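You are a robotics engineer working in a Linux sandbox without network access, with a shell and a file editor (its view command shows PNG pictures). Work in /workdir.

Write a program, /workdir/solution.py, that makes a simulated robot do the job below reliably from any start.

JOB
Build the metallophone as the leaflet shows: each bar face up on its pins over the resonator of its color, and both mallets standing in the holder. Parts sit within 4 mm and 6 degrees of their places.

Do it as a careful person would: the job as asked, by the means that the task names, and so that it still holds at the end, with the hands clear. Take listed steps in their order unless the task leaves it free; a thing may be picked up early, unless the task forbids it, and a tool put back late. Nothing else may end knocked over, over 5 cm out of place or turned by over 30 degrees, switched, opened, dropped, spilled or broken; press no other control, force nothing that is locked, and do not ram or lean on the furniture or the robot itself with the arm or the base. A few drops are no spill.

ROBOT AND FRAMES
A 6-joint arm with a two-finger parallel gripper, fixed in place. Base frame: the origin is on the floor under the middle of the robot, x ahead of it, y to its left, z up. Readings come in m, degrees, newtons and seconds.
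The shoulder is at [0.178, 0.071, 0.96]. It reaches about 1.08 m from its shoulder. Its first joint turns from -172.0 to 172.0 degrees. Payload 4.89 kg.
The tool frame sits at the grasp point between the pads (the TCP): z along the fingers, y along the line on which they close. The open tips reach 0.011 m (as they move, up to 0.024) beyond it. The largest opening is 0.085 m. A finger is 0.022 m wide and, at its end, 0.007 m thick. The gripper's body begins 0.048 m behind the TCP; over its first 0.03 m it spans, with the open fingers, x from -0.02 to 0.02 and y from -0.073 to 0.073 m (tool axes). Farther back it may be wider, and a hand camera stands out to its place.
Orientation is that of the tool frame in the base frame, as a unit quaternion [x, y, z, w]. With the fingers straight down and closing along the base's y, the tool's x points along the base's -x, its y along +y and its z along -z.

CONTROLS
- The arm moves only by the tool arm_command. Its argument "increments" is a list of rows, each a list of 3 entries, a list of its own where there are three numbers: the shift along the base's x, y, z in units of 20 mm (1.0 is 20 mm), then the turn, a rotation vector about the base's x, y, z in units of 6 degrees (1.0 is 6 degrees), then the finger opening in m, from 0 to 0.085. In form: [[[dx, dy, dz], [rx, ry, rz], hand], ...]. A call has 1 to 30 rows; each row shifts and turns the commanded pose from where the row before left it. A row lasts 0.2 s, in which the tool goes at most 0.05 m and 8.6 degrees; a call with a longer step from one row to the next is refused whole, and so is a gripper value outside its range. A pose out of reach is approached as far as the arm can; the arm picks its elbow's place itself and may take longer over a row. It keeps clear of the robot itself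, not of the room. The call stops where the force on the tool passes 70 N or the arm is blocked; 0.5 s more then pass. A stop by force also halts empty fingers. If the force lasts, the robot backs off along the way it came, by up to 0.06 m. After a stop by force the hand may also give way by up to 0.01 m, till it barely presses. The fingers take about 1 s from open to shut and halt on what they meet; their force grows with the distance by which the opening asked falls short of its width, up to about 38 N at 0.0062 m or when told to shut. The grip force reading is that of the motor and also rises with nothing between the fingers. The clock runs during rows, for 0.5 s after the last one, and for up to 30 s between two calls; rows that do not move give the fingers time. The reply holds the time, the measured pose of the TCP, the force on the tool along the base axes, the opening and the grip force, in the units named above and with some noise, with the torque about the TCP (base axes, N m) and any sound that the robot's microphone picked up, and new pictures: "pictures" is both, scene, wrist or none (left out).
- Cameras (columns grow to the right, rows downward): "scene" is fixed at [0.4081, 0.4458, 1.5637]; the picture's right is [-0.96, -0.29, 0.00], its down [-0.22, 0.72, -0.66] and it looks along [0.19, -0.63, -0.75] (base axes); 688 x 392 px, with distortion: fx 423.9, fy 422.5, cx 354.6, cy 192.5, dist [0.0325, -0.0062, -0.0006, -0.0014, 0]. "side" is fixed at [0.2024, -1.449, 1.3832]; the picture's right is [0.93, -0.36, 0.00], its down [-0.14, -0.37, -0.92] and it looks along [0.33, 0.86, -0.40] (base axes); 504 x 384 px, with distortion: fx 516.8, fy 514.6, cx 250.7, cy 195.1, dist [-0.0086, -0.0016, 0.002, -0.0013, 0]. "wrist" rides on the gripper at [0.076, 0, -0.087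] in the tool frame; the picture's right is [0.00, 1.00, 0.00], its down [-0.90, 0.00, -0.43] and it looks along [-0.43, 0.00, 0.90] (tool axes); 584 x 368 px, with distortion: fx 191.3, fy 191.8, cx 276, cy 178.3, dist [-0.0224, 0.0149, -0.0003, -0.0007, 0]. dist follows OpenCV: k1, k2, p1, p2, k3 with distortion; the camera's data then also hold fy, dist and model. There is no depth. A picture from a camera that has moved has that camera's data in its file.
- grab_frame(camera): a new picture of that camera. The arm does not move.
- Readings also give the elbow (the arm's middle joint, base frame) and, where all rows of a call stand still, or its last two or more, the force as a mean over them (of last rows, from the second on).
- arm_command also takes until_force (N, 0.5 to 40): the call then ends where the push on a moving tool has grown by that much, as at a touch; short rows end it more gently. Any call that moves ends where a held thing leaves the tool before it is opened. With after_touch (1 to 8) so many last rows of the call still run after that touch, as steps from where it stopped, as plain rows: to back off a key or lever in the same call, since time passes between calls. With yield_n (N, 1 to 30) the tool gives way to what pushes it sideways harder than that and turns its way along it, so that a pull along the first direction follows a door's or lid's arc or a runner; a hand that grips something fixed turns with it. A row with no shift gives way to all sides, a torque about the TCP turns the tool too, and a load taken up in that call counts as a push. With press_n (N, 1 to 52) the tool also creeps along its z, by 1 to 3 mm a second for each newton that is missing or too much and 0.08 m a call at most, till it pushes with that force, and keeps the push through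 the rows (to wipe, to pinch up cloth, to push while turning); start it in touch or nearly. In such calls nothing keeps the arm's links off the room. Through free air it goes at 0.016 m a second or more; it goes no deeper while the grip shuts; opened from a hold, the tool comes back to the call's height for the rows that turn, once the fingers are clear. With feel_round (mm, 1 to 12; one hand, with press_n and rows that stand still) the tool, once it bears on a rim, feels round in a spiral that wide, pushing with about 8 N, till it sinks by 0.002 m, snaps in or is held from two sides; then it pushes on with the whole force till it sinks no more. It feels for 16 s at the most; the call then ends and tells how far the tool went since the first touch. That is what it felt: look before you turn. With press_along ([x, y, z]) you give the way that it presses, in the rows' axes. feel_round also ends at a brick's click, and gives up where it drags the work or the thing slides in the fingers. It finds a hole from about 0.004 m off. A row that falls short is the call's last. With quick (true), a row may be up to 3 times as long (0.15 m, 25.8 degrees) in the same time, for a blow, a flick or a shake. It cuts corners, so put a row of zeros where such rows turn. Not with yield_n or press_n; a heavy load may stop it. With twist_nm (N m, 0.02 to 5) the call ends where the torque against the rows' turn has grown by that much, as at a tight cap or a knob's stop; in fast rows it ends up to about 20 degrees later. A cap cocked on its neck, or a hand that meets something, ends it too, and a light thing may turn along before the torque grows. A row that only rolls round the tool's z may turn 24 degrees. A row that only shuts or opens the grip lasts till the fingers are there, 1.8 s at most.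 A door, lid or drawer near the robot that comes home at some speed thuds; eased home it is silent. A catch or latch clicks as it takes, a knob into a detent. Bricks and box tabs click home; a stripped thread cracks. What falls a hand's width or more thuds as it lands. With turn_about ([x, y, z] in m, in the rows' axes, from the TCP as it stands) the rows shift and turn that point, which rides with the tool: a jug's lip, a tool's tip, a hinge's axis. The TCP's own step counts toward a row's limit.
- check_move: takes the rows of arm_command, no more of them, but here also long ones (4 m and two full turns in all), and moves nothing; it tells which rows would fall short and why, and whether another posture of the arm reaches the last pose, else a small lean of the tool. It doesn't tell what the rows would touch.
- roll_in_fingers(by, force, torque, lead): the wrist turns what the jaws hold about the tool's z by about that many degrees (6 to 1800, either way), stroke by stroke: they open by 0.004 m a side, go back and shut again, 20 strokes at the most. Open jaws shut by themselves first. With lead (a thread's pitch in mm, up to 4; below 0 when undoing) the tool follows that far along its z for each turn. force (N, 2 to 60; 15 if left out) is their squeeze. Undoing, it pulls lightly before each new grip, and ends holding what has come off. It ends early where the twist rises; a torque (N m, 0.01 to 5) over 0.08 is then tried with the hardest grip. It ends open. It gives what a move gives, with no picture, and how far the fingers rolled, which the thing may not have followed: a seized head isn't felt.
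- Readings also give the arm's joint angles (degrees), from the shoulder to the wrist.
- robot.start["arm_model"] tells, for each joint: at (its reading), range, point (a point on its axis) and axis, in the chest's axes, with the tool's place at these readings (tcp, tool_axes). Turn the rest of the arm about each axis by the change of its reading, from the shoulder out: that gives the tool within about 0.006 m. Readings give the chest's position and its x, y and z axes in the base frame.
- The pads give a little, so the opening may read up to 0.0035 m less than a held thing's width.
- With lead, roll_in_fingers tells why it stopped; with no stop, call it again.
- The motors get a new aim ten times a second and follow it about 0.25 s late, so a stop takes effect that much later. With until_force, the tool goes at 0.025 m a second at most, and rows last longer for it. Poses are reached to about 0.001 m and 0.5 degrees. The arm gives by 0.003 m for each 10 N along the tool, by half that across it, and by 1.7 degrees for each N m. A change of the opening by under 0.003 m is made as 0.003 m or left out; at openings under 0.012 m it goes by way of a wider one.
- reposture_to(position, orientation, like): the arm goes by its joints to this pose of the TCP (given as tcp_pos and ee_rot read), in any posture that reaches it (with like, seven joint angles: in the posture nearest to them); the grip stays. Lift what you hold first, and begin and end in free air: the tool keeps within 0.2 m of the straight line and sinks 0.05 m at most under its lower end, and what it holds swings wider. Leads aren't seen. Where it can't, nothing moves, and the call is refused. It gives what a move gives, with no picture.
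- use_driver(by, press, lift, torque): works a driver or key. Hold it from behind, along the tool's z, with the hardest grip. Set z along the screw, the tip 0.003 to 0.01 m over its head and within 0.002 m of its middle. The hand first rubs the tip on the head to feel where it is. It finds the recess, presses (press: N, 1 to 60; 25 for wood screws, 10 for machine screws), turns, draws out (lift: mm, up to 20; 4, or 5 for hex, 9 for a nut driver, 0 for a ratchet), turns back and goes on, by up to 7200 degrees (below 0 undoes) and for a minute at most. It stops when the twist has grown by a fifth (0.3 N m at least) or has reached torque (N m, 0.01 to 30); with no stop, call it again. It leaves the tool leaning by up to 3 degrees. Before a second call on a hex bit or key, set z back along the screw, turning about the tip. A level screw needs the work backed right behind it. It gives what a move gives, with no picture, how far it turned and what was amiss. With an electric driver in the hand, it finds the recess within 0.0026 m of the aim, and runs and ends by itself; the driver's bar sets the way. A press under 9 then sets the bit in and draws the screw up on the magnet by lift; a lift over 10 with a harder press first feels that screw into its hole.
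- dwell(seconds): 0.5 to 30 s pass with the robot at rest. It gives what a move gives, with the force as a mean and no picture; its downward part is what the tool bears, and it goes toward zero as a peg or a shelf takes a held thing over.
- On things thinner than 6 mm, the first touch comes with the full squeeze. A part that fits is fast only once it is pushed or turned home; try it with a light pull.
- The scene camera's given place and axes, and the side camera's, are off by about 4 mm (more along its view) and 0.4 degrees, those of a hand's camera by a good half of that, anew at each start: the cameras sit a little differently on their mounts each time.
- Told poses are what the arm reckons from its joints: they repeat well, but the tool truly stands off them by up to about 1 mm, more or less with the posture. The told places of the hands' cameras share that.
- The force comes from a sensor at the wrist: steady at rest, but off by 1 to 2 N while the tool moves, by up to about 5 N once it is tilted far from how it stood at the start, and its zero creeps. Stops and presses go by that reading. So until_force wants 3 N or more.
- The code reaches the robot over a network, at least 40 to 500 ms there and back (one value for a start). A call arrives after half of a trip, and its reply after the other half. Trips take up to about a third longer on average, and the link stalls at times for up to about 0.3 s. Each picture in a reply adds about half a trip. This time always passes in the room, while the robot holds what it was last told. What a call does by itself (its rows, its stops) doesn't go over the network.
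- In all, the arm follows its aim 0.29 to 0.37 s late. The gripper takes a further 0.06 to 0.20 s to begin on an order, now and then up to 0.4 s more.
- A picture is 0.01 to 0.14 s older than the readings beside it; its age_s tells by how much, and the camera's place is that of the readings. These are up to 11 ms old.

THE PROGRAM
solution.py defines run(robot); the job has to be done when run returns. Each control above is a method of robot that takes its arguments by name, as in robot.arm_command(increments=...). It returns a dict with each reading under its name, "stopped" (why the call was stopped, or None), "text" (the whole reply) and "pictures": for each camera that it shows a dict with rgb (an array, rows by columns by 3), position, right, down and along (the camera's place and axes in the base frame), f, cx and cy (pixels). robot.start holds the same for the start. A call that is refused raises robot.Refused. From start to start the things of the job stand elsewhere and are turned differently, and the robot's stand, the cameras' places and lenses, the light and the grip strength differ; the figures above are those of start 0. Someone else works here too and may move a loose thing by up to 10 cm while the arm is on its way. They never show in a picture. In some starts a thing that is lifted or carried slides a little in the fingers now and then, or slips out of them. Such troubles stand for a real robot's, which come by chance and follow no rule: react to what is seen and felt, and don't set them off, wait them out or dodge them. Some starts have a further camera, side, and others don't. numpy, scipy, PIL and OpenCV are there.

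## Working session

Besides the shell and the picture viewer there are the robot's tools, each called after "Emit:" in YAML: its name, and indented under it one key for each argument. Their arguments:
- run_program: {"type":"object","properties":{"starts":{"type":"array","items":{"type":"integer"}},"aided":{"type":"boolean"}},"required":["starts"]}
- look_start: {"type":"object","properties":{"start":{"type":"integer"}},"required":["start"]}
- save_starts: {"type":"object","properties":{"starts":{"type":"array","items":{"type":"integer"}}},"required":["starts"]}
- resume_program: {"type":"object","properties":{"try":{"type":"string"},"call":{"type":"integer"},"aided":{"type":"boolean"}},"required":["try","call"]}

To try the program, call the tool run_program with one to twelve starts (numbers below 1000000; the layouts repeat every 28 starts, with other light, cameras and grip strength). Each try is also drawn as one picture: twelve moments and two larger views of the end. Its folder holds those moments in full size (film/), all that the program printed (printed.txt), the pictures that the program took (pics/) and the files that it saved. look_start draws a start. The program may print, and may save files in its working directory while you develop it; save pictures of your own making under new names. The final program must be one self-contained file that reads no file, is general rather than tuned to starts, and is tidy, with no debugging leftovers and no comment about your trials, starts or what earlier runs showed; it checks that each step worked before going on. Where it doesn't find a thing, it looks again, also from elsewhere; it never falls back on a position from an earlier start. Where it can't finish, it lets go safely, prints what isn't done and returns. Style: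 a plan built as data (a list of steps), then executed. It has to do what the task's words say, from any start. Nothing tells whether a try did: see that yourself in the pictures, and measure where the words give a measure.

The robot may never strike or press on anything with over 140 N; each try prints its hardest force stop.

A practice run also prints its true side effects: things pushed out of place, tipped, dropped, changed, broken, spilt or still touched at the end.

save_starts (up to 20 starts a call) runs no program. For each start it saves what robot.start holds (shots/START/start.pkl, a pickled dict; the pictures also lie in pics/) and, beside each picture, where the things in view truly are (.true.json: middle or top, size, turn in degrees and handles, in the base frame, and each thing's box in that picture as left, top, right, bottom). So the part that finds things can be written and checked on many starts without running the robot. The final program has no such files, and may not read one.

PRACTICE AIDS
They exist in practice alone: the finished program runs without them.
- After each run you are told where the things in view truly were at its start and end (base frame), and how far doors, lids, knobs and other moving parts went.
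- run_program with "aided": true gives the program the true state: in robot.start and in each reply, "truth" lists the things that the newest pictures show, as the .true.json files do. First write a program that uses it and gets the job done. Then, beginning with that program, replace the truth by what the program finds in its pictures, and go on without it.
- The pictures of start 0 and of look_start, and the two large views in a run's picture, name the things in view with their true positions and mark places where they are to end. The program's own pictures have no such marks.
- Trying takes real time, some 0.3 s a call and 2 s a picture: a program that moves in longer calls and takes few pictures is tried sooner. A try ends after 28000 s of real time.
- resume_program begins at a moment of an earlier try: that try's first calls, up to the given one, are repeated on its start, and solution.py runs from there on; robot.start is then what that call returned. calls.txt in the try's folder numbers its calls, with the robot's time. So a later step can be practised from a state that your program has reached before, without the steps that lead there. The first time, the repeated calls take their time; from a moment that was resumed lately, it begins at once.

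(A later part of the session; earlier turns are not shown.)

```bash
cd /workdir && cat src/c_parts.py src/f_arm.py src/h_plan.py
```

```text
# ---------------------------------------------------------------- the parts and the ways to hold them

# tools: tool poses in the part's frame that hold it alike, given its symmetry. stops: how often the part
# has to be set down and taken anew, at the least, before it can go to its seat.
Grip = namedtuple('Grip', 'tools width cost stops')
AWKWARD = 2.0  # grips that cost this much are considered only where the others fail
DOWN = np.diag([-1.0, 1.0, -1.0])


def tilted(degrees):
    """The tool pointing down and leaning about its closing line; above zero its camera is the lower side."""
    return turn(Y, -degrees) @ DOWN


def grip(point, rotation, width, bite, turns, cost=0.0, stops=0):
    """A grip of this width whose fingertips reach by bite beyond a point of the part (all in mm)."""
    tool = pose(np.multiply(point, MM) - rotation[:, 2] * (fingertip(width * MM) - bite * MM), rotation)
    return Grip(pose(rotation=turn(Z, np.arange(turns) * 360 / turns)) @ tool, width * MM, cost, stops)


class Part(Body):
    """A loose part. Its seat is its place in the frame's axes, and it starts to engage at entry above that.

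    keys are the points that engage. It counts as placed once it has been let go over its seat, and as
    seated while the pictures show it there. lead is the likeliest pose that a search has turned up for it.
    """

    funnel = [(1.3, 99)]  # stages of engaging: how far off the keys may be, and how much deeper they then get (mm)
    touch = 10, 1.5 * MM  # the force and the length of step with which it feels for its seat
    longest_drop = 3 * MM  # how far above its seat it may be let go
    rests = [np.eye(3)]  # the ways to set it down on the mat
    leans = [np.eye(3)]  # how it may lean when it is let go there, to tip into its rest
    drag = None  # the shut hand's hold on its top
    letter = None

    def __init__(self, name, shape, seat, entry, grips, keys):
        super().__init__(name, shape)
        self.seat, self.entry, self.grips, self.keys = seat, entry * MM, grips, np.array(keys) * MM
        self.placed, self.seated, self.misses, self.lead = False, False, [], None

    def catches(self, gaps):
        """How plausible it is that the part should catch with its keys this far from their places."""
        misses, depths = np.hypot(gaps[:, 0], gaps[:, 1]) / MM, (self.entry - gaps[:, 2]) / MM
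        free = sum(depth * (misses < off) for off, depth in self.funnel)
        return np.exp(-((depths - free) / 0.7) ** 2) + 0.15 * (depths > 1.5) * (depths < free) + 0.01


class Tube(Part):
    """A resonator along z, with its origin in the middle of its mouth."""

    funnel, rolls = [(2.6, FOOT), (0.9, 99)], True

    def __init__(self, index):
        colour, _, semitone = NOTES[index]
        shape, length = Shape(), 81.9 / 2 ** (semitone / 12) - 3
        shape.rod(0, 0, (-COLLAR, 0), 16)
        shape.rod(0, 0, (FOOT - length, -COLLAR), 12.8)
        shape.rod(0, 0, (-length, FOOT - length), 11)
        shape.circle((0, 0, 0), 16)
        shape.circle((0, 0, 0), 10, tone=-1)
        shape.circle((0, 0, -COLLAR), 16, -Z)
        shape.circle((0, 0, FOOT - length), 12.8, -Z)
        shape.paint(colour, (-8.5, 8.5), (-8.5, 8.5), (-1, -COLLAR, 6 - length))
        grips = [grip((0, 0, -COLLAR / 2), tilted(tilt), 32, 4 + abs(tilt) / 20, 24, 0.4 * (tilt < 0))
                 for tilt in range(-60, 76, 5)]
        grips += [grip((0, 0, z), tilted(side * tilt), 32, 4, 24, AWKWARD + abs(z + 6) / 10, int(tilt > 75))
                  for z in (-1, -6, -11, -16) for side in (-1, 1) for tilt in range(30, 141, 10) if z > -tilt / 4]
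        grips += [grip((0, 0, -length / 2), turn(X, side * 90) @ DOWN, length, 4, 24, 2 * AWKWARD, 1)
                  for side in (-1, 1)]  # by its ends, for a tube that lies against something
        super().__init__(f'{colour} resonator', shape, pose((0, HOLE_ROW[index] * MM, (FRAME_TOP + COLLAR) * MM)),
                         length - COLLAR, grips, [(0, 0, -length)])
        self.longest_drop = min(self.entry - 10 * MM, 20 * MM)
        self.rests = [np.eye(3), turn(Y, 90 - np.degrees(np.arctan(3.2 / (length - COLLAR - FOOT))))]
        self.stances = self.rests + [turn(X, 180)]


class Rail(Part):
    """A pin rail along x, with its origin in the middle of its underside."""

    stances, repeats = [np.eye(3), turn(X, 90)], np.outer((-0.08, -0.04, 0.04, 0.08), X)
    PINS = HOLE_ROW * np.hypot(1, RAIL_SLANT)

    def __init__(self, side):
        shape = Shape()
        shape.box((-182, 182), (-8, 8), (0, RAIL_TOP))
        shape.box((-157.5, 157.5), (-5.5, 5.5), (RAIL_TOP, FELT_TOP), 0.5)
        for end in (-1, 1):
            shape.circle((end * 171.3, 0, RAIL_TOP), 3.4, tone=-1)
        for x in self.PINS:
            shape.rod(x, 0, (FELT_TOP, PIN_TOP - 0.5), 1.9, -1)
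        shape.paint('maple', np.linspace(-178, 178, 8), (-7, 7), [3])
        shape.paint('black', self.PINS, [0], [26])
        grips = [grip((x, 0, 3 + 11 * sin(abs(tilt))), tilted(tilt), 16, 0, 2, abs(x) / 30)
                 for x in (0, -20, 20, -40, 40) for tilt in (0, -12, 12)]
        grips += [grip((x, side * (11 * cos(tilt) - 6), z), turn(X, -side * tilt) @ turn(Z, yaw) @ DOWN, 3.8, 0, 2,
                       AWKWARD + (z - 23) / 3, 1)  # by a pin, for a rail that is hemmed in or lies on its side
                  for x in self.PINS[3:5] for side in (-1, 1) for yaw in (-90, 90) for tilt in (0, 45, 55, 65) for z in (23, 26, 29)]
        seat = pose((side * rail_x(0) * MM, 0, FRAME_TOP * MM), axes_from(Z, (side * RAIL_SLANT, 1, 0)))
        super().__init__(f'{"far" if side > 0 else "near"} pin rail', shape, seat, PEG_HEIGHT, grips,
                         [(-171.3, 0, 0), (171.3, 0, 0)])


class Bar(Part):
    """A tone bar along x, with its origin in the middle of its face and the top of its letter toward x.

    To turn it face up, the leaning hand takes it by one end, turns over, and stands it aslant on the other end.
    """

    OVER = pose((0, 0, -BAR_THICKNESS * MM), turn(X, 180))  # the other side up, in the same place
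    stances = [np.eye(3), turn(X, 180), turn(X, 90), turn(X, -90)]
    rests, leans = stances[:2], [np.eye(3), turn(X, 55), *turn(Y, np.arange(30, 61, 10))]

    def __init__(self, index):
        colour, note, semitone = NOTES[index]
        shape, half = Shape(), 99.5 / 2 ** (semitone / 24)
        shape.box((-half, half), (-13, 13), (-BAR_THICKNESS, 0))
        for end in (-1, 1):
            shape.circle((end * rail_x(HOLE_ROW[index]), 0, 0), 2.7, tone=-1)
            shape.circle((end * rail_x(HOLE_ROW[index]), 0, -BAR_THICKNESS), 2.7, -Z, tone=-1)
            shape.line((end * 22, -13, 0), (end * 22, 13, 0))
        shape.paint(colour, (-18, -14, 14, 18), (-8, 8), [0], Z)
        shape.paint('metal', (-18, -6, 6, 18), (-8, 8), [-BAR_THICKNESS], -Z)

        def across(x, tilt, depth, cost, stops):
            return grip((x, 0, 11 * sin(abs(tilt)) - depth), tilted(tilt), 26, 0, 2, cost + abs(BAR_THICKNESS - depth) / 3, stops)

        grips = [across(x, tilt, depth, abs(x) / 12, 0) for x in (0, -12, 12) for tilt in (0, -12, 12) for depth in (8, 5.5)]
        grips += [across(share * (half - 22), tilt, 7, AWKWARD + abs(share), 1)  # for a bar that slopes or is partly covered
                  for share in (0, -0.5, 0.5, -1, 1) for tilt in (0, -25, 25, -40, 40, -55, 55)]
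        grips += [grip((x, 0, -4), turn(X, roll) @ DOWN, 26, 13 * sin(abs(roll)) - 4 * cos(roll) + bite, 2,
                       AWKWARD + (5 - bite) / 2 + abs(x) / 20, 1)  # by its edges, for a bar that leans sideways
                  for x in (0, -20, 20) for roll in np.outer((-1, 1), range(15, 46, 5)).flat for bite in (2, 3.5, 5)]
        grips += [grip((x, 13, -4), turn(X, -90) @ tilted(tilt), BAR_THICKNESS, 11, 2, AWKWARD + abs(x) / 30, 1)
                  for x in (0, -40, 40) for tilt in (0, -30, 30)]  # by its faces, for a bar that stands on its edge
        grips += [hold._replace(tools=self.OVER @ hold.tools, stops=1 + (hold.width > 0.02)) for hold in grips]
        turning = [across(np.sign(tilt) * (22 - half), tilt, 7, 0, 1) for tilt in (-65, -60, -55, -50, -45, 30, 35)]
        grips += [hold._replace(tools=self.OVER @ hold.tools) for hold in turning]
        seat = pose((0, HOLE_ROW[index] * MM, (FRAME_TOP + FELT_TOP + BAR_THICKNESS) * MM))
        super().__init__(f'{note} bar', shape, seat, PIN_TOP - FELT_TOP, grips,
                         [(end * rail_x(HOLE_ROW[index]), 0, -BAR_THICKNESS) for end in (-1, 1)])
        press = grip((0, 0, 0), DOWN, 0, 0, 2)
        self.letter, self.drag = note[-1], press._replace(tools=np.r_[press.tools, self.OVER @ press.tools])


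class Mallet(Part):
    """A mallet along z, with its origin at the end of its handle."""

    funnel, touch, longest_drop, rolls = [(0.8, 99)], (4, 0.6 * MM), 25 * MM, True
    rests, stances = [turn(Y, 87.9)], [turn(Y, 90), turn(Y, 87.9)]

    def __init__(self, side):
        shape = Shape()
        shape.rod(0, 0, (0, 179), 3.5)
        shape.ball(189, 10.5)
        shape.circle((0, 0, 0), 3.5, -Z)
        shape.paint('maple', [0], [0], np.linspace(4, 172, 12))
        shape.paint('black', (-4, 4), (-4, 4), (185, 193))

        def across(z, tilt, depth, cost, stops):
            return grip((0, 0, z), tilted(tilt), 7.2, (depth - 11 * abs(cos(tilt))) / abs(sin(tilt)), 24, cost, stops)

        grips = [across(z, tilt, depth, abs(z - 90) / 60 + cost, 0)
                 for z in (70, 90, 110) for tilt in range(50, 91, 5) for depth, cost in ((9, 0), (6, 0.7), (4, AWKWARD))]
        grips += [across(z, side * tilt, depth, AWKWARD + abs(z - 120) / 60 + (9 - depth) / 4, 1)  # for one that has fallen
                  for z in (20, 55, 90, 125, 160) for side in (-1, 1) for tilt in range(30, 151, 20) for depth in (9, 4)]
        super().__init__(f'{"far" if side > 0 else "near"} mallet', shape,
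                         pose(np.array([side * MALLET_X, MALLET_Y, HOLDER_FLOOR]) * MM), HOLDER_TOP - HOLDER_FLOOR,
                         grips, [(0, 0, 0)])


# ---------------------------------------------------------------- moving the arm

LANDING, DRIFT = 0.3 * MM, 0.8 * MM  # how far a move ends from its aim, and how far the aim strays in a metre of moves


class Trouble(Exception):
    """A step went wrong in a way that a fresh look and another attempt may mend."""


class Arm:
    """The robot's controls in terms of tool poses, which are reckoned as the hand's camera reckons them.

    The robot takes only steps, so aim keeps an estimate of its commanded pose, with doubt as its variance.
    """

    def __init__(self, robot):
        self.robot, self.reply = robot, robot.start
        self.opening = min(robot.start['gripper_width'], OPEN)
        self.mount, self.offset = np.eye(4), np.zeros(3)
        self.view(robot.start['pictures']['wrist'])
        self.aim, self.doubt = self.pose, LANDING ** 2

    @property
    def pose(self):
        return pose(self.reply['tcp_pos'] + self.offset, Rotation.from_quat(self.reply['ee_rot']).as_matrix())

    @property
    def width(self):
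        return self.reply['gripper_width']

    def view(self, picture):
        view = View(picture, self.mount, min(self.width, OPEN))
        view.tool = view.told @ inverse(HAND_CAMERA)
        self.offset = view.tool[:3, 3] - self.reply['tcp_pos']
        dbg('picture', self, view, picture)  #dbg
        return view

    def _send(self, rows, **options):
        self.reply = self.robot.arm_command(increments=rows, **options)
        dbg('sent', self, rows, options)  #dbg
        return self.reply['stopped']

    def follow(self, way, **options):
        """Move through these poses; gives why the arm stopped short, or None."""
        for first in range(0, len(way), 30):
            poses = np.r_[[self.aim], way[first:first + 30]]
            shifts = np.diff(poses[:, :3, 3], axis=0)
            turns = rotvec(poses[1:, :3, :3] @ np.swapaxes(poses[:-1, :3, :3], 1, 2))
            stopped = self._send([[(a / 0.02).tolist(), (b / 6).tolist(), self.opening] for a, b in zip(shifts, turns)], **options)
            here = self.pose[:3, 3]
            if stopped and 'until_force' in options:  # a touch leaves the aim on the way, as far along as the tool got
                along = np.sum((here - poses[:-1, :3, 3]) * shifts, 1) / (np.sum(shifts ** 2, 1) + 1e-12)
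                points = poses[:-1, :3, 3] + np.clip(along, 0, 1)[:, None] * shifts
                row = np.linalg.norm(points - here, axis=1).argmin()
                self.aim = pose(points[row], poses[row + 1, :3, :3])
                return stopped
            if stopped or np.linalg.norm(here - poses[-1, :3, 3]) > 6 * MM:
                self.aim, self.doubt = self.pose, 4 * LANDING ** 2
                return stopped or 'it fell short'
            self.doubt += DRIFT ** 2 * np.linalg.norm(shifts, axis=1).sum()
            trust = self.doubt / (self.doubt + LANDING ** 2)
            dbg('   off', ((here - poses[-1, :3, 3]) * 1e3).round(1), rotvec(self.pose[:3, :3] @ poses[-1, :3, :3].T).round(2))  #dbg
            self.aim, self.doubt = shifted(poses[-1], trust * (here - poses[-1, :3, 3])), (1 - trust) * self.doubt
        return None

    def go(self, *targets):
        """Move through free air by way of these poses, pausing at each so that no corner is cut."""
        legs = [sweep(a, b, 0.035) for a, b in zip((self.aim,) + targets, targets) if not np.allclose(a, b)]
        stopped = self.follow([tool for leg in legs for tool in [*leg, leg[-1]]][:-1])
        if stopped:
            raise Trouble(f'the arm stopped on its way ({stopped})')

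    def feel(self, *legs, force=5.0):
        """Move slowly along legs, each a pose and a length of step; gives whether a touch ended the move early."""
        starts = [self.aim] + [target for target, _ in legs]
        way = np.concatenate([sweep(start, *leg) for start, leg in zip(starts, legs)])
        return self.follow(way, until_force=force) is not None

    def fingers(self, opening):
        self.opening = float(np.clip(opening, 0, OPEN))
        self._send([[[0, 0, 0], [0, 0, 0], self.opening]] * 2)

    def look(self):
        self._send([[[0, 0, 0], [0, 0, 0], self.opening]], pictures='wrist')
        return self.view(self.reply['pictures']['wrist'])


# ---------------------------------------------------------------- choosing grips and ways

STAND_OFF = 0.05
TRAVEL_HEIGHT = 0.1
DETOUR = 8.0  # the cost from which on it pays to look for a better way
SPARES = 7 * MM, 4 * MM  # by how much each finger stands clear of a part, where there is room and where there is little

# The part is taken with grip.tools[take], and brought with grip.tools[leave] to a rest or, if that is None, its seat.
Carry = namedtuple('Carry', 'cost grip take leave rest drop')


def backed(tools, distance):
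    return shifted(tools, -distance * tools[..., :3, 2])


def crowding(bench, middles, radii, obstacles):
    """A cost that grows as these sets of balls come near the obstacles or the table; infinite where they touch."""
    gaps = [middles[..., 2] - bench.level + MAT_THICKNESS * MM]
    gaps += [obstacle.distance(middles, radii + 0.02) for obstacle in obstacles]
    gaps = (np.array(gaps) - radii).min(-1)
    return np.where(gaps.min(0) > 0.5 * MM, np.sum(np.exp(-gaps / (4 * MM)) - np.exp(-5), 0), np.inf)


def access(bench, part, at, hold, spare=SPARES[1]):
    """For each variant of a grip, the cost of taking or leaving the part at this pose, or at each of these."""
    tools = at[..., None, :, :] @ hold.tools
    above = shifted(backed(tools, STAND_OFF), 0.04 * Z)
    cost = np.where(np.isfinite(strain(above)), strain(tools), np.inf)
    worst = np.zeros(cost.shape)
    for way in (tools, backed(tools, 0.012), backed(tools, 0.03), above):
        able = np.isfinite(cost + worst)
        if able.any():
            balls = robot_balls(way[able], min(hold.width + 2 * spare, OPEN))
            worst[able] = np.maximum(worst[able], crowding(bench, *balls, bench.obstacles(part)))
    for miss in part.misses:
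        cost += 3 * np.exp(-np.sum(((tools - miss)[..., :3, :] / (1, 1, 0.3, 0.015)) ** 2, (-1, -2)))
    return cost + worst + hold.cost / 2


def letting_go(bench, part, at, hold, longest):
    """For each variant of a grip, the cost of leaving the part at this pose or these, and how far above it is let go."""
    drops = np.arange(1.5 * MM, longest, 3.5 * MM)
    costs = np.array([access(bench, part, shifted(at, drop * Z), hold) + (drop / 0.012) ** 2 for drop in drops])
    return costs.min(0), drops[costs.argmin(0)]


def resting_poses(bench, part):
    """Poses in which the part can lie free on the strip of mat in front of the frame."""
    poses = []
    for rest, yaw in product(part.rests, range(0, 360, 30)):
        rotation = bench.frame.pose[:3, :3] @ turn(Z, yaw) @ rest
        places = apply(bench.frame.pose, list(product(np.arange(-0.2, -0.07, 0.015), np.arange(-0.16, 0.17, 0.04), [0])))
        some = pose(places - rotation @ part.shape.bounds[0], rotation)
        some = shifted(some, np.outer(bench.level - lowest(part.shape, some), Z))
        points = np.concatenate([apply(some, part.shape.skin[::3]) + rise * Z for rise in (0, 0.05, 0.09)], 1)
        inside = np.abs(apply(inverse(bench.mat.pose), points))[..., :2].max(1)
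        room = np.min([thing.distance(points, 0.06).min(1) for thing in bench.things(part, bench.mat)], 0)
        room = np.minimum(room, 2 * (bench.mat.shape.bounds[1][1] - inside[:, 1]))
        room[inside[:, 0] > 0.24] = 0
        if room.max() > 6 * MM:
            poses.append(some[room.argmax()])
    return np.array(poses).reshape(-1, 4, 4)


def leaning(part, rests):
    """For each of these resting poses, the poses from which the part tips into it."""
    tipped = rests[:, None] @ pose(rotation=part.leans)
    points = apply(tipped, part.shape.skin)
    feet = points[..., 2].argmin(-1)[..., None, None]
    flat = np.broadcast_to(apply(rests, part.shape.skin)[:, None], points.shape)
    return shifted(tipped, np.take_along_axis(flat - points, feet, 2)[:, :, 0])


def pair(hold, at, takes, goal, leaves, reversal=0.0):
    """The cheapest variants to take and to leave a part with, counting the wrist's turn and the part's reversal."""
    rolls = posture(at @ hold.tools).roll[:, None] - posture(goal @ hold.tools).roll
    costs = takes[:, None] + leaves + np.abs(rolls) / 900 + reversal * (1 - np.eye(len(takes)))
    return (costs.min(), hold, *np.unravel_index(costs.argmin(), costs.shape))


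def choose_carry(bench, part, takes):
    """The cheapest way to bring the part to its seat, or to a rest from which it can be taken there.

    takes lists the grips to choose from, each with what it costs to take the part with its variants.
    """
    takes = sorted([take for take in takes if np.isfinite(take[1]).any()], key=lambda take: take[1].min() + take[0].stops)
    best, seat = Carry(np.inf, *[None] * 5), bench.seat_of(part)
    for hold, costs in takes:
        if not hold.stops and costs.min() < best.cost:
            leaves, drops = letting_go(bench, part, seat, hold, part.longest_drop)
            way = pair(hold, part.pose, costs, seat, leaves, DETOUR if part.letter else 0)
            best = min(best, Carry(*way, None, drops[way[3]]), key=lambda carry: carry.cost)
    rests = resting_poses(bench, part) if takes and best.cost > DETOUR else []
    if len(rests):
        onward = np.full(len(rests), 4 * DETOUR)
        for hold in [hold for hold in part.grips if hold.cost < AWKWARD]:
            costs = access(bench, part, rests, hold).min(1) + 1.5 * DETOUR * hold.stops
            if np.any(costs < onward):
                costs += 0 if hold.stops else letting_go(bench, part, seat, hold, part.longest_drop)[0].min()
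                onward = np.minimum(onward, costs)
        onward = np.add.outer(onward + 1, np.linalg.norm(rotvec(part.leans), axis=1) / 20).ravel()
        rests = leaning(part, rests).reshape(-1, 4, 4)
        for hold, costs in takes[:20]:
            leaves, drops = letting_go(bench, part, rests, hold, 13 * MM)
            leaves += onward[:, None]
            rest = leaves.min(1).argmin()
            way = pair(hold, part.pose, costs, rests[rest], leaves[rest])
            best = min(best, Carry(*way, rests[rest], drops[rest, way[3]]), key=lambda carry: carry.cost)
    return best


def choose_take(bench, part):
    """The best carry for a loose part, and by how much each finger is to stand clear of it."""
    options = []
    for limit, spare in product((AWKWARD, np.inf), SPARES):
        takes = [(hold, access(bench, part, part.pose, hold, spare)) for hold in part.grips if hold.cost < limit]
        options.append((choose_carry(bench, part, takes), spare))
        if options[-1][0].cost < DETOUR:
            break
    return min(options, key=lambda option: option[0].cost - option[1] / (2 * MM))


def choose_drag(bench, part):
    """Where to press on a part that is hemmed in and how far to drag it to give the fingers room; None if nothing helps."""
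    drags = np.concatenate([turn(Z, np.arange(0, 360, 30)) @ X * length for length in (0, 0.014, 0.022, 0.03)])
    moved = shifted(part.pose, drags)
    presses = access(bench, part, part.pose, part.drag, 0) + access(bench, part, moved, part.drag, 0)
    takes = [access(bench, part, moved, hold, SPARES[0]).min(1) for hold in part.grips if hold.cost < AWKWARD]
    costs = presses.min(1) + np.min(takes, 0) + np.linalg.norm(drags, axis=1) / 0.015
    swept = np.concatenate([apply(shifted(part.pose, share * drags), part.shape.core) for share in (0.5, 1)], 1)
    for thing in bench.obstacles(part, bench.mat):
        costs[thing.distance(swept).min(1) < 0] = np.inf
    best = costs.argmin()
    return (part.drag.tools[presses[best].argmin()], drags[best]) if costs[best] < DETOUR and drags[best].any() else None


def rising(tool, rise):
    """Poses that raise the tool: straight up as far as the arm reaches, and from there on drawn toward it."""
    inward = unit((SHOULDER - tool[:3, 3]) * (X + Y))
    options = shifted(tool, np.linspace(0, max(rise, 0), 8)[:, None, None] * Z + np.outer(np.arange(25) * 4 * MM, inward))
    pulls = np.argmax(posture(options).span < LONGEST_SPAN, 1)
    return ([options[np.argmax(pulls > 0) - 1, 0]] if pulls[-1] and not pulls[0] else []) + [options[-1, pulls[-1]]]


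def way_out(bench, tool, opening, held, obstacles):
    """Tool poses that draw the hand and the points that it holds from under what overhangs them; none if nothing does."""
    middles, radii = robot_balls(tool, opening)
    middles, radii = np.r_[middles, apply(tool, held)], np.r_[radii, np.zeros(len(held))]
    rises, options = np.outer(np.arange(1, 21) * 6 * MM, Z), []
    for length, lift, heading in [(0, 0, 0), *product((0.015, 0.03, 0.06, 0.1, 0.15), (0.01, 0.003, 0.02), range(0, 360, 30))]:
        up, out = lift * Z, lift * Z + turn(Z, heading) @ X * length
        points = middles + np.r_[np.linspace(up, out, round(length / 0.005)), out + rises][:, None]
        gaps = np.min([obstacle.distance(points, radii + 1 * MM) for obstacle in obstacles], 0) - radii
        scrape = np.sum(np.maximum(-0.5 * MM - gaps, 0)) + (0 if np.isfinite(strain(shifted(tool, out))) else 1)
        options.append((scrape + length / 20, [shifted(tool, up), shifted(tool, out)] if length else []))
        if scrape < 1 * MM:
            return options[-1][1]
    return min(options, key=lambda option: option[0])[1]


def route(bench, start, end, opening, part=None):
    """Poses to pass from start to end: out and up, across at the lowest height that is clear of everything, and down."""
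    held = np.zeros((0, 3)) if part is None else apply(inverse(start) @ part.pose, part.shape.skin[::2])
    obstacles, routes = bench.obstacles(part), []
    leave, arrive = ([tool] + way_out(bench, tool, opening, held, obstacles) for tool in (start, end))
    for height in np.arange(TRAVEL_HEIGHT, 0.3, 0.02):
        up, down = (way + rising(way[-1], bench.level + height - apply(way[-1], np.r_[held, [0.024 * Z]])[:, 2].min())
                    for way in (leave, arrive))
        way = sweep(up[-1], down[-1], 0.015)
        middles, radii = robot_balls(way, opening)
        balls = np.concatenate([middles, apply(way, held)], 1), np.r_[radii, np.zeros(len(held))] + 8 * MM
        cost = crowding(bench, *balls, obstacles).max() + (0 if np.isfinite(strain(way)).all() else 50)
        routes.append((min(cost, 100) + height, up[1:] + down[::-1]))
        if cost < 0.3:
            break
    return min(routes, key=lambda option: option[0])[1]


def viewpoint(bench, target, yaw, tilt, distance):
    """A tool pose from which the hand's camera looks at the target, leaning outward as far as the reach needs."""
    outward = unit(np.cross(target - SHOULDER, Z))
    for extra, farther in product(range(0, 46, 9), (0, 0.04, 0.08)):
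        rotation = turn(outward, extra) @ turn(Z, yaw) @ tilted(tilt)
        tool = pose(target - rotation @ (HAND_CAMERA[:3, 3] + (distance + farther) * unit(Z - 0.14 * X)), rotation)
        if np.isfinite(strain(tool)) and posture(tool).span < 0.785:
            if bench.frame.pose is None or crowding(bench, *robot_balls(tool, OPEN), bench.obstacles()) < 0.1:
                return tool
    return None
```

```bash
cd /workdir && cat src/g_bench.py src/e_find.py
```

```text
# ---------------------------------------------------------------- the bench and what lies on it

WORKSPACE = ((0.3, 1.2), (-0.8, 0.6), (0.66, 1.1))
BENCH_HEIGHTS = (0.70, 0.80)
SURE, LIKELY, UNLIKELY = 0.66, 0.48, 0.27
SEATED = 4 * MM
VIEW_SLACK, MOUNT_SLACK = spreads(0.25, 0.04), spreads(3, 0.3)


class Bench:
    """What is known of the things on the table."""

    def __init__(self, parts):
        self.frame, self.mat, self.leaflet, self.parts = Frame(), Mat(), Leaflet(), parts
        self.level = None  # the height of the mat's top
        self.random = np.random.default_rng(0)

    def things(self, *but):
        return [thing for thing in [self.frame, self.mat, self.leaflet] + self.parts
                if thing.pose is not None and thing not in but]

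    def obstacles(self, *but):
        """The things, and also the seats of parts that were left there and have not been seen since."""
        return self.things(*but) + [Body(part.name, part.shape, self.frame.pose @ part.seat)
                                    for part in self.missing if part.placed]

    @property
    def built(self):
        return [self.frame] + [part for part in self.parts if part.seated]

    @property
    def missing(self):
        return [part for part in self.parts if part.pose is None]

    def region(self, middle, half):
        """The space over the table within half of this place."""
        heights = (self.level - (MAT_THICKNESS + 5) * MM, self.level + 0.25)
        return tuple((middle[k] - half[k], middle[k] + half[k]) for k in range(2)) + (heights,)

    def guesses(self, part, views, region, raised):
        """Poses to start a part's search from: on the table or the mat or, if raised, in any way and on anything."""
        shape, others, random = part.shape, self.things(part), self.random
        levels = self.level + np.array([-MAT_THICKNESS, 1 if isinstance(part, (Tube, Rail)) else 9]) * MM
        if isinstance(part, Tube):
            return np.concatenate([tube_guesses(shape, views, region, levels + rise * MM, others, random)
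                                   for rise in ((0, 12, FRAME_TOP) if raised else (0,))])
        stances = part.stances[:1] if part.letter and not raised else part.stances
        found = [along_edges(shape, stance, views, levels, random, 16000 if k < 2 else 4000) for k, stance in enumerate(stances)]
        if raised:
            lines = raised_lines(views, region, self.level, others, random)
            found += [along_lines(shape, stance, lines, random) for stance in stances[:3]]
        return np.concatenate(found)

    def find(self, part, views, least, region, raised):
        """Search these views for a part; a find that is not clear enough only becomes its lead."""
        others = self.things(part)
        for view in views:
            view.leave_out([other for other in others if isinstance(other, Part) and not other.seated])
        guesses = self.guesses(part, views, region, raised)
        score = search(part, guesses if part.lead is None else np.r_[[part.lead], guesses], views, region, others, self.random)
        dbg('find', part.name, round(score, 2), part.pose is not None and (part.middle - self.frame.pose[:3, 3]).round(4) * 1e3, part.pose is not None and angle(part.pose[:3, 2], Z).round(1))  #dbg
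        part.lead, part.pose = (part.pose, None) if score < least else (None, part.pose)
        if part.pose is not None and part.letter:
            read_letter(part, views)
        elif part.pose is not None and isinstance(part, Mallet) and lies_flat(part):  # only its cradles keep it level
            part.pose = levelled(part, part.rests if part.middle[2] < self.level + 11 * MM else part.stances[:1])

    def find_missing(self, views, least, region=None):
        """Search for the missing parts; the plain and clear finds come first, as they rule out false ones."""
        region = region or self.region(self.frame.pose[:3, 3], (0.36, 0.56))
        for bar, raised in ((SURE, False), (SURE, True), ((SURE + least) / 2, False), (least, True)):
            for part in sorted(self.missing, key=lambda part: [Bar, Rail, Mallet, Tube].index(type(part))):
                self.find(part, views, bar, region, raised)

    def find_fixtures(self, views):
        """Search for the frame, the leaflet and the mat, three times each for the best; gives whether all were found."""
        for thing in self.things():
            thing.pose = None
        for thing in (self.frame, self.leaflet, self.mat):
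            region, levels, kept = WORKSPACE, BENCH_HEIGHTS, np.zeros((0, 4, 4))
            if thing is not self.frame:
                region, levels = self.region(self.frame.pose[:3, 3], (0.36, 0.56)), self.level + np.array([-MAT_THICKNESS, 1]) * MM
            for _ in range(3):
                guesses = np.r_[kept, along_edges(thing.shape, thing.stances[0], views, levels, self.random, 16000)]
                score = search(thing, guesses, views, region, self.things(thing), self.random)
                kept = kept if thing.pose is None else [thing.pose]
                dbg('find', thing.name, round(score, 2))  #dbg
            if score < LIKELY:
                thing.pose = None
                return False
            self.level = self.frame.pose[2, 3]
        return True

    def refine_fixtures(self, views):
        """Measure them anew from closer views; gives whether these show them about where they were."""
        for thing in (self.frame, self.leaflet, self.mat, self.frame):
            guesses = thing.pose @ nudge(self.random.normal(0, spreads(8, 1), (1500, 6)))
            score = search(thing, guesses, views, WORKSPACE, [], self.random)
            self.calibrate(views)
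        dbg('refined', round(score, 2))  #dbg
        return score > LIKELY

    def calibrate(self, views):
        """Fit the things and the seat of the hand's camera to all these views at once."""
        things, self.mat.pose[2, 3] = self.things(self.leaflet), self.frame.pose[2, 3]
        loose = {thing: spreads(4, 2) for thing in things}
        for thing in things:
            if lies_flat(thing) or thing in (self.frame, self.mat) and levelled(thing) is not None:
                thing.pose, loose[thing] = levelled(thing), spreads(4, (0.02, 0.02, 2))
        pivots = {thing: thing.room_axes for thing in things}
        fit(loose, views, self.things(), (5, 3), mount=MOUNT_SLACK, pivots=pivots)
        fit(loose, views, self.things(), (2.5, 2), slack=VIEW_SLACK, mount=MOUNT_SLACK, pivots=pivots)
        self.level = self.mat.pose[2, 3] = self.frame.pose[2, 3]
        dbg('calibrated', mmdeg(views[0].mount), self.frame.pose[:3, 3])  #dbg

    def measure(self, part, view):
        """Correct the pose of a loose part from a close view; gives whether the view shows it there."""
        before, others, bonus = part.pose, self.things(), 1.2 if lies_flat(part) else 1.0
        fit({part: spreads(1.5, 4)}, [view], others, (6, 4, 2.5, 2))
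        trials, part.pose = [(support(part, [view], others), part.pose)], before
        if levelled(part) is not None:
            fit_level(part, [view], others, (6, 4, 2.5, 2), 0.5)
            trials.append((bonus * support(part, [view], others), part.pose))
        score, part.pose = max(trials, key=lambda trial: trial[0])
        dbg('measure', part.name, np.round([t[0] for t in trials], 2), mmdeg(inverse(before) @ part.pose))  #dbg
        if part.letter:
            read_letter(part, [view])
        return score > LIKELY

    def forget_moved(self, views, place, distance):
        """Forget the loose parts near this place that the views should show but do not; gives whether there are any."""
        missing = self.missing
        for part in self.things(self.mat, self.leaflet, *self.built):
            before, others = part.pose, self.things()
            if part.distance(place[None], distance)[0] < distance and agreement(part, views, others)[1] > 20:
                fit({part: spreads(2, 2)}, views, others, (3, 2))
                score = support(part, views, others)
                part.pose = before if score > UNLIKELY else None
                dbg('check', part.name, round(score, 2)) if score < 0.4 else 0  #dbg
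        return self.missing != missing

    def built_support(self, views):
        """How well these views confirm the frame and what is seated on it, and how many points that is of."""
        shares, counts = np.transpose([agreement(thing, views, self.things()) for thing in self.built])
        return shares @ counts / (counts.sum() + 15), counts.sum()

    def register(self, view):
        """Move the frame and all that is seated on it to where this view shows them; gives whether it confirms them."""
        top = apply(self.frame.pose, [FRAME_TOP * MM * Z])[0]
        upright = pose(np.r_[top[:2], self.level], axes_from(Z, self.frame.pose[:3, 0]))
        self.move_built(upright @ inverse(self.frame.pose))
        rigid = {thing: spreads(0.001, 0.001) for thing in self.built}
        fit(rigid, [view], self.things(), (5, 3), slack=spreads(1.5, 0.2))
        fit(rigid, [view], self.things(), (2, 1.5), slack=spreads(0.5, 0.1))
        confirmed = self.built_support([view])[0] > 0.4
        if confirmed:
            self.move_built(view.told @ view.mount @ inverse(view.pose))
        view.slack = np.eye(4)
        dbg('register', mmdeg(inverse(upright) @ self.frame.pose), confirmed)  #dbg
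        return confirmed

    def follow_frame(self, views):
        """If these views show that the frame has been moved, search for it and move what is built with it."""
        before, (share, count) = self.frame.pose, self.built_support(views)
        dbg('follow_frame', round(share, 2), round(count))  #dbg
        if share < UNLIKELY and count > 100:
            steps = self.random.normal(0, spreads((50, 50, 0), (0, 0, 8)), (20000, 6))
            score = search(self.frame, before @ nudge(steps), views, WORKSPACE, [self.leaflet], self.random)
            found, self.frame.pose = self.frame.pose, before
            if score > UNLIKELY:
                self.move_built(found @ inverse(before))

    def move_built(self, motion):
        for thing in self.built:
            thing.pose = motion @ thing.pose

    def seat_of(self, part):
        """Where the part belongs; a bar follows the pins of the two rails."""
        seat = self.frame.pose @ part.seat
        if isinstance(part, Bar):
            pins = np.concatenate([apply(rail.pose, np.outer(Rail.PINS * MM, X) + FELT_TOP * MM * Z)
                                   for rail in self.parts if isinstance(rail, Rail)])
            ends = np.array([pins[np.linalg.norm(pins - key, axis=1).argmin()] for key in apply(seat, part.keys)])
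            seat = pose(ends.mean(0) + BAR_THICKNESS * MM * seat[:3, 2], axes_from(seat[:3, 2], ends[1] - ends[0]))
        return seat

    def sits(self, part, views):
        """Check whether these views show the part in its seat; if not, it counts as missing."""
        part.pose = seat = self.seat_of(part)
        fit({part: spreads(1, 1.5)}, views, self.things(), (5, 3, 2, 1.5))
        miss = np.linalg.norm(apply(part.pose, part.keys) - apply(seat, part.keys), axis=1).max()
        part.seated = miss < SEATED and support(part, views, self.things()) > (LIKELY if part.placed else SURE)
        dbg('verify', part.name, round(support(part, views, self.things()), 2), round(miss * 1e3, 1), mmdeg(inverse(seat) @ part.pose), part.seated)  #dbg
        part.pose = seat if part.seated else None
        if part.seated:
            fit({part: spreads((0.3, 0.3, 0.01), (0.01, 0.01, 0.2))}, views, self.things(), (2, 1.5))
        return part.seated


# ---------------------------------------------------------------- finding things

def rate(shape, poses, views, others, blur):
    """How well the pictures' edges (to within blur) and colours bear out each of these poses, from 0 to 1."""
    stride = max(1, (len(shape.edges) + len(shape.flanks)) // (24 if blur > 4 * MM else 70)) | 1
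    back, totals = inverse(poses), np.zeros((1 + len(shape.colours), 2, len(poses)))
    probes = apply(poses, shape.bounds[0] + np.outer((0, -0.6, 0.6), shape.bounds[1]))
    screens = [other for other in others if isinstance(other, Frame)]
    for view in views:
        eye = view.pose[:3, 3]
        seen = in_sight(view, None, probes.reshape(-1, 3), screens).reshape(-1, 3).mean(1, keepdims=True)
        some = np.flatnonzero(seen)
        scale = view.focal[0] / np.linalg.norm(probes[some, :1] - eye, axis=2)
        eyes = apply(back[some], [eye])[:, 0]
        edges = shape.outline(eyes, stride)
        pixels = view.project(apply(poses[some], edges.places))
        along = view.project(apply(poses[some], edges.places + 1e-4 * edges.tangents)) - pixels
        gaps = view.gaps(pixels, along) / np.maximum(blur * scale, 1.3)
        cues = [(1 / (1 + gaps ** 2), edges.weights * view.shows(pixels))]
        for colour, (spots, face) in shape.colours.items():
            pixels = view.project(apply(poses[some], spots))
            cues.append((np.maximum(view.likeness[colour][view.cells(pixels)], (eyes @ face < 0)[:, None]), view.shows(pixels)))
        for total, (values, weights) in zip(totals, cues):
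            weights = weights * scale * seen[some]
            total[:, some] += np.mean(weights * values, 1), weights.mean(1)
    shares = totals[:, 0] / (totals[:, 1] + 150)
    return shares[0] * (0.2 + 0.8 * shares[1:].min(0))


def lowest(shape, poses):
    return apply(poses, shape.skin)[..., 2].min(-1)


def edge_rays(view):
    """The rays to the ends of the straight edges that this view shows."""
    return view.segments[view.shows(view.project(apply(view.pose, view.segments.mean(1))))] @ view.pose[:3, :3].T


def long_edges(shape, stance):
    """Points on the edges that run along the shape's length."""
    places, tangents = np.hsplit(np.r_[shape.edges[:, :6], shape.flanks[:, :6]], 2)
    return places[np.abs(tangents @ stance[0]) > 0.999]


def along_edges(shape, stance, views, levels, random, count):
    """Poses, with the underside between these levels, that lay a long edge onto a straight edge of a picture."""
    segments = [edge_rays(view) for view in views]
    rays = np.concatenate(segments)
    eyes = np.concatenate([np.tile(view.pose[:3, 3], (len(some), 1)) for view, some in zip(views, segments)])
    places = random.choice(long_edges(shape, stance), 6 * count) @ stance.T
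    heights = random.uniform(*levels, len(places)) + places[:, 2] - lowest(shape, pose(rotation=stance))
    pick = random.integers(len(rays), size=len(places))
    rays, eyes = rays[pick], eyes[pick, None]
    ends = eyes + rays * (heights[:, None, None] - eyes[..., 2:]) / np.minimum(rays[..., 2:], -0.1)
    run = (ends[:, 1] - ends[:, 0]) * random.choice((-1, 1), (len(ends), 1))
    length = np.linalg.norm(run, axis=1) / shape.bounds[1].max()
    keep = (length < 2.1) & (length > random.uniform(0.1, 0.8, len(run))) & (rays[..., 2].max(1) < -0.1)
    yaw = axes_from(Z, run[keep])
    return pose(ends[keep].mean(1) - (yaw @ places[keep, :, None])[..., 0], yaw @ stance)[:count]


def raised_lines(views, region, level, others, random):
    """The ends of straight edges above this level that several views show, and that belong to no known thing."""
    low, high = np.transpose(region)
    eyes, rays, lines = [view.pose[:3, 3] for view in views], [unit(edge_rays(view)) for view in views], []
    for a, b in random.permutation(list(permutations(range(len(views)), 2)))[:24]:
        normals, run = np.cross(rays[b][:, 0], rays[b][:, 1]), rays[b][:, 1] - rays[b][:, 0]
        depths = np.swapaxes((eyes[b] - eyes[a]) @ normals.T / (rays[a] @ normals.T + 1e-12), 1, 2)
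        ends = eyes[a] + np.clip(depths, 0, 2)[..., None] * rays[a][:, None]
        shares = np.sort(np.sum((unit(ends - eyes[b]) - rays[b][:, :1]) * (run / np.sum(run ** 2, 1)[:, None])[:, None], 3))
        shared = np.diff(np.clip(shares, 0, 1))[..., 0] > 0.4 * np.maximum(np.diff(shares)[..., 0], 1)
        lines.append(ends[shared & np.all((ends > low) & (ends < high), (2, 3)) & (ends[..., 2].max(2) > level + 12 * MM)])
    lines = np.concatenate(lines + [np.zeros((0, 2, 3))])
    points = np.linspace(lines[:, 0], lines[:, 1], 7, axis=1)
    unknown = np.all([other.distance(points, 4 * MM) > 2.5 * MM for other in others], 0)
    hits, seen = np.zeros((2, len(lines)))
    for view in views:
        pixels = view.project(points)
        gaps, shown = view.gaps(pixels, pixels[:, -1:] - pixels[:, :1]), view.shows(pixels)
        hits, seen = hits + np.mean(shown * unknown / (1 + (gaps / 1.3) ** 2), 1), seen + shown.mean(1)
    lengths = np.minimum(np.linalg.norm(lines[:, 1] - lines[:, 0], axis=1), 0.08)
    return lines[np.argsort(-hits / (seen + 1.5) * lengths ** 0.3)[:150]]


def along_lines(shape, stance, lines, random):
    """Poses that lay a long edge onto one of these lines in space, most of them not rolled far out of the stance."""
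    lines = np.repeat(lines, 50, 0)
    run = unit(lines[:, 1] - lines[:, 0]) * random.choice((-1, 1), (len(lines), 1))
    rotations = axes_from(np.cross(run, np.cross(Z, run)), run) @ turn(X, 12 * random.standard_t(2, len(lines))) @ stance
    places = random.choice(long_edges(shape, stance), len(lines))
    return pose(lines.mean(1) - (rotations @ places[..., None])[..., 0], rotations)


def tube_guesses(shape, views, region, levels, others, random):
    """Poses of a tube that stands, lies or leans on something, where the pictures show most of its colour."""
    grid = np.array(list(product(*(np.arange(low, high, 5 * MM) for low, high in region[:2]), [0])))
    props = np.concatenate([apply(other.pose, other.shape.surface(random, 6000)) for other in others])
    props = random.permutation(props[(props[:, 2] > levels[0] + 15 * MM) & (props[:, 2] < levels[0] + 80 * MM)])
    props = np.resize(props, (40000, 3)) + random.normal(0, 8 * MM, (40000, 3))
    leaning = turn(Z, random.uniform(0, 360, len(props))) @ turn(X, random.uniform(25, 100, len(props)))
    lying = along_edges(shape, turn(Y, 90), views, levels, random, 12000)
    lying = lying @ pose(np.outer(random.normal(0, 12 * MM, len(lying)), Y))
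    (colour, (spots, _)), = shape.colours.items()
    kept = []
    for poses in (pose(grid), pose(grid[::2], turn(X, 180)), pose(props, leaning), lying):
        poses = shifted(poses, np.outer(random.uniform(*levels, len(poses)) - lowest(shape, poses), Z))
        poses = poses[possible(shape, poses, region, others)]
        pixels = [view.project(apply(poses, spots[::5])) for view in views]
        shares = [np.sum(view.likeness[colour][view.cells(at)] * view.shows(at), 1) for view, at in zip(views, pixels)]
        seen = [np.sum(view.shows(at), 1) for view, at in zip(views, pixels)]
        kept.append(poses[np.argsort(-np.sum(shares, 0) / (np.sum(seen, 0) + 2))[:12000 if colour == 'white' else 1500]])
    return np.concatenate(kept)


def possible(shape, poses, region, others, closely=False):
    """Which poses lie in the region and cut into none of the other things."""
    low, high = np.transpose(region)
    points = apply(poses, shape.core if closely else shape.core[::len(shape.core) // 6])
    good = np.all((points.mean(1) > low) & (points.mean(1) < high), 1) & (points[..., 2].min(1) > low[2])
    for other in others:
        depth = other.distance(points[good], 4 * MM)
        good[good] = np.mean(depth < -1 * MM, 1) < (0.08 if closely else 0.3)
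    return good


def best_apart(shape, poses, apart, count):
    """The first of these poses, leaving out those that nearly repeat an earlier one."""
    middle, half = shape.bounds
    marks = apply(poses, middle + np.outer((-1, 1), half * (half == half.max())))
    kept = []
    for k in range(len(poses)):
        if len(kept) < count and not np.any(np.linalg.norm(marks[kept] - marks[k], axis=2).max(1) < apart):
            kept.append(k)
    return poses[kept]


def support(body, views, others):
    """How well the pictures' edges confirm the body where it is, from 0 to 1."""
    share, count = agreement(body, views, others)
    return share * count / (count + 15)


def quality(body, views, others):
    """The same, counting its colours too, and less for a part that would hang in the air."""
    shares = []
    for colour, (spots, face) in body.shape.colours.items():
        points = apply(body.pose, spots)
        values = [view.likeness[colour][view.cells(view.project(points[in_sight(view, body, points, others)]))]
                  for view in views if (view.pose[:3, 3] - points[0]) @ body.pose[:3, :3] @ face >= 0]
        shares += [np.mean(np.concatenate(values + [[0.3]]))] if 3 * len(values) >= len(views) else []
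    skin = apply(body.pose, body.shape.skin)
    afloat = isinstance(body, Part) and all(skin[:, 2].min() > other.pose[2, 3] + 12 * MM if isinstance(other, Mat)
                                            else other.distance(skin).min() > 8 * MM for other in others)
    return support(body, views, others) * min(0.45 + 0.75 * min(shares), 1) * (0.75 if afloat else 1)


def letter_in(view, letter, face):
    """How well the view shows this letter on a bar's face at this pose, upright and upside down, and its size in pixels."""
    glyph = np.zeros((90, 90), np.uint8)
    cv2.putText(glyph, letter, (10, 75), cv2.FONT_HERSHEY_SIMPLEX, 2.5, 255, 10)
    left, top, width, height = cv2.boundingRect(glyph)
    glyph = np.pad(cv2.resize(glyph[top:top + height, left:left + width], (27, 31)), ((5, 5), (7, 7)))
    glyph = cv2.GaussianBlur(np.float32(glyph), (0, 0), 1.5).ravel()
    pixels = view.project(apply(face, MM * np.array(list(product(*[np.linspace(10, -10, 41)] * 2, [0])))))
    area = np.linalg.det(pixels[[40, -41]] - pixels[0]) * view.shows(pixels).all()
    patch = sample(view.rgb, pixels).mean(1)
    matches = np.abs(unit(np.array([glyph, glyph[::-1]]) - glyph.mean()) @ unit(patch - patch.mean()))
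    return matches * (area > 50), np.sqrt(max(area, 0))


def read_letter(bar, views):
    """Turn the bar's pose over, and end for end, to suit what the views show of its letter."""
    doubt = 0
    for view, (side, face) in product(views, ((-1, bar.pose), (1, bar.pose @ Bar.OVER))):
        matches, size = letter_in(view, bar.letter, face)
        doubt += side * (int(matches.max() > 0.6) - int(matches.max() < 0.45 and size > 24))
    if doubt > 0:
        bar.pose = bar.pose @ Bar.OVER
    if sum(letter_in(view, bar.letter, bar.pose)[0] ** 4 @ (1, -1) for view in views) < 0:
        bar.pose = bar.pose @ pose(rotation=turn(Z, 180))


def levelled(body, stances=None):
    """The body's pose laid exactly into the stance that it is nearest to; None if it is near none."""
    now, ups = body.pose[2, :3], np.array(stances or body.stances)[:, 2]
    if body.rolls:
        ups = np.c_[np.outer(np.hypot(ups[:, 0], ups[:, 1]), unit(now[:2])), ups[:, 2]]
    up = ups[np.argmax(ups @ now)]
    rotation = body.pose[:3, :3] @ turn(unit(np.cross(up, now)), angle(up, now))
    return pose(body.middle - rotation @ body.shape.bounds[0], rotation) if angle(up, now) < 20 else None


def lies_flat(body):
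    return levelled(body) is not None and angle(body.pose[2, :3], levelled(body)[2, :3]) < 0.5


def fit_level(body, views, others, reaches, rise):
    """Fit a body that stays level, and whose height may be off by rise (mm)."""
    body.pose = levelled(body)
    fit({body: spreads((5, 5, rise), (0.02, 0.02, 8))}, views, others, reaches, pivots={body: body.room_axes})


def search(body, poses, views, region, others, random):
    """Refine these guesses of the body's pose and move it to the best; gives its quality there."""
    shape, (middle, half) = body.shape, body.shape.bounds
    levers = np.sqrt(half @ half - half ** 2)
    for blur, count in ((7 * MM, 60), (5 * MM, 30), (3.5 * MM, 16), (2.5 * MM, 8), (1.5 * MM, 4)):
        poses = poses[possible(shape, poses, region, others)]
        poses = poses[np.argsort(-rate(shape, poses, views, others, blur))[:800]]
        best = best_apart(shape, poses[possible(shape, poses, region, others, True)], 2.5 * blur, count)
        poses = np.repeat(best, 1600 // count, 0)
        steps = random.normal(0, 0.7 * blur, (len(poses), 6)) * (random.random((len(poses), 6)) < 0.5)
        turns = turn(unit(steps[:, 3:] / levers), np.degrees(np.linalg.norm(steps[:, 3:] / levers, axis=1)))
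        poses = np.r_[best, poses @ pose(middle + steps[:, :3] * np.where(half > 3 * levers, 3, 1) - turns @ middle, turns)]
    results = [(0.0, body.pose)]
    for view in views:
        view.leave_out([])
    for body.pose in np.r_[best, (best[:1, None] @ pose(body.repeats)).reshape(-1, 4, 4)]:
        fit({body: spreads(5, 8)}, views, others, (4, 2.5, 2))
        trials = [(quality(body, views, others), body.pose)]
        if levelled(body) is not None:
            fit_level(body, views, others, (3, 2), 5)
            trials.append((1.1 * quality(body, views, others), body.pose))
        results += [trial for trial in trials if possible(shape, trial[1][None], region, others, True)[0]]
    score, body.pose = max(results, key=lambda result: result[0])
    return score
```

Emit:
run_program:
  starts: [3]

```text
start 3: the program ran to its end; ended at 1318 s after 556 calls; force stops 0; side effects: none; picture: runs/017_start3/film.png
truly, at the start (base frame, m): pin rail middle [0.66, -0.12, 0.765], turned -90.0 degrees; pin rail middle [0.715, -0.12, 0.765], turned -90.0 degrees; low c tone bar middle [0.818, 0.21, 0.76], turned -90.0 degrees; red resonator middle [0.828, -0.416, 0.788], turned -90.0 degrees; d tone bar middle [0.65, 0.21, 0.76], turned -90.0 degrees; orange resonator middle [0.768, -0.476, 0.784], turned -90.0 degrees; e tone bar middle [0.93, 0.21, 0.76], turned -90.0 degrees; yellow resonator middle [0.828, -0.536, 0.78], turned -90.0 degrees; f tone bar middle [0.706, 0.21, 0.76], turned -90.0 degrees; green resonator middle [0.768, -0.356, 0.778], turned -90.0 degrees; g tone bar middle [0.65, -0.45, 0.76], turned -90.0 degrees; blue resonator middle [0.768, -0.536, 0.775], turned -90.0 degrees; a tone bar middle [0.874,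 0.21, 0.76], turned -90.0 degrees; purple resonator middle [0.828, -0.476, 0.772], turned -90.0 degrees; b tone bar middle [0.762, 0.21, 0.76], turned -90.0 degrees; pink resonator middle [0.768, -0.416, 0.769], turned -90.0 degrees
truly, at the end (base frame, m): pin rail middle [0.804, -0.102, 0.841], turned -87.0 degrees; pin rail middle [0.896, -0.102, 0.841], turned -93.0 degrees; low c tone bar middle [0.849, 0.038, 0.846], turned 0.0 degrees; red resonator middle [0.849, 0.038, 0.798], turned -61.0 degrees; d tone bar middle [0.85, -0.002, 0.846], turned 0.0 degrees; orange resonator middle [0.85, -0.002, 0.802], turned -65.0 degrees; e tone bar middle [0.849, -0.042, 0.846], turned 0.0 degrees; yellow resonator middle [0.849, -0.042, 0.806], turned -53.0 degrees; f tone bar middle [0.85, -0.082, 0.846], turned 0.0 degrees; green resonator middle [0.85, -0.081, 0.808], turned -79.0 degrees; g tone bar middle [0.849, -0.122, 0.846], turned 0.0 degrees; blue resonator middle [0.85, -0.121, 0.811], turned -114.0 degrees; a tone bar middle [0.849, -0.162, 0.846], turned 0.0 degrees; purple resonator middle [0.85, -0.162, 0.814], turned -105.0 degrees; b tone bar middle [0.85, -0.202, 0.846], turned 0.0 degrees; pink resonator middle [0.849, -0.202, 0.817], turned -74.0 degrees
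[]
```

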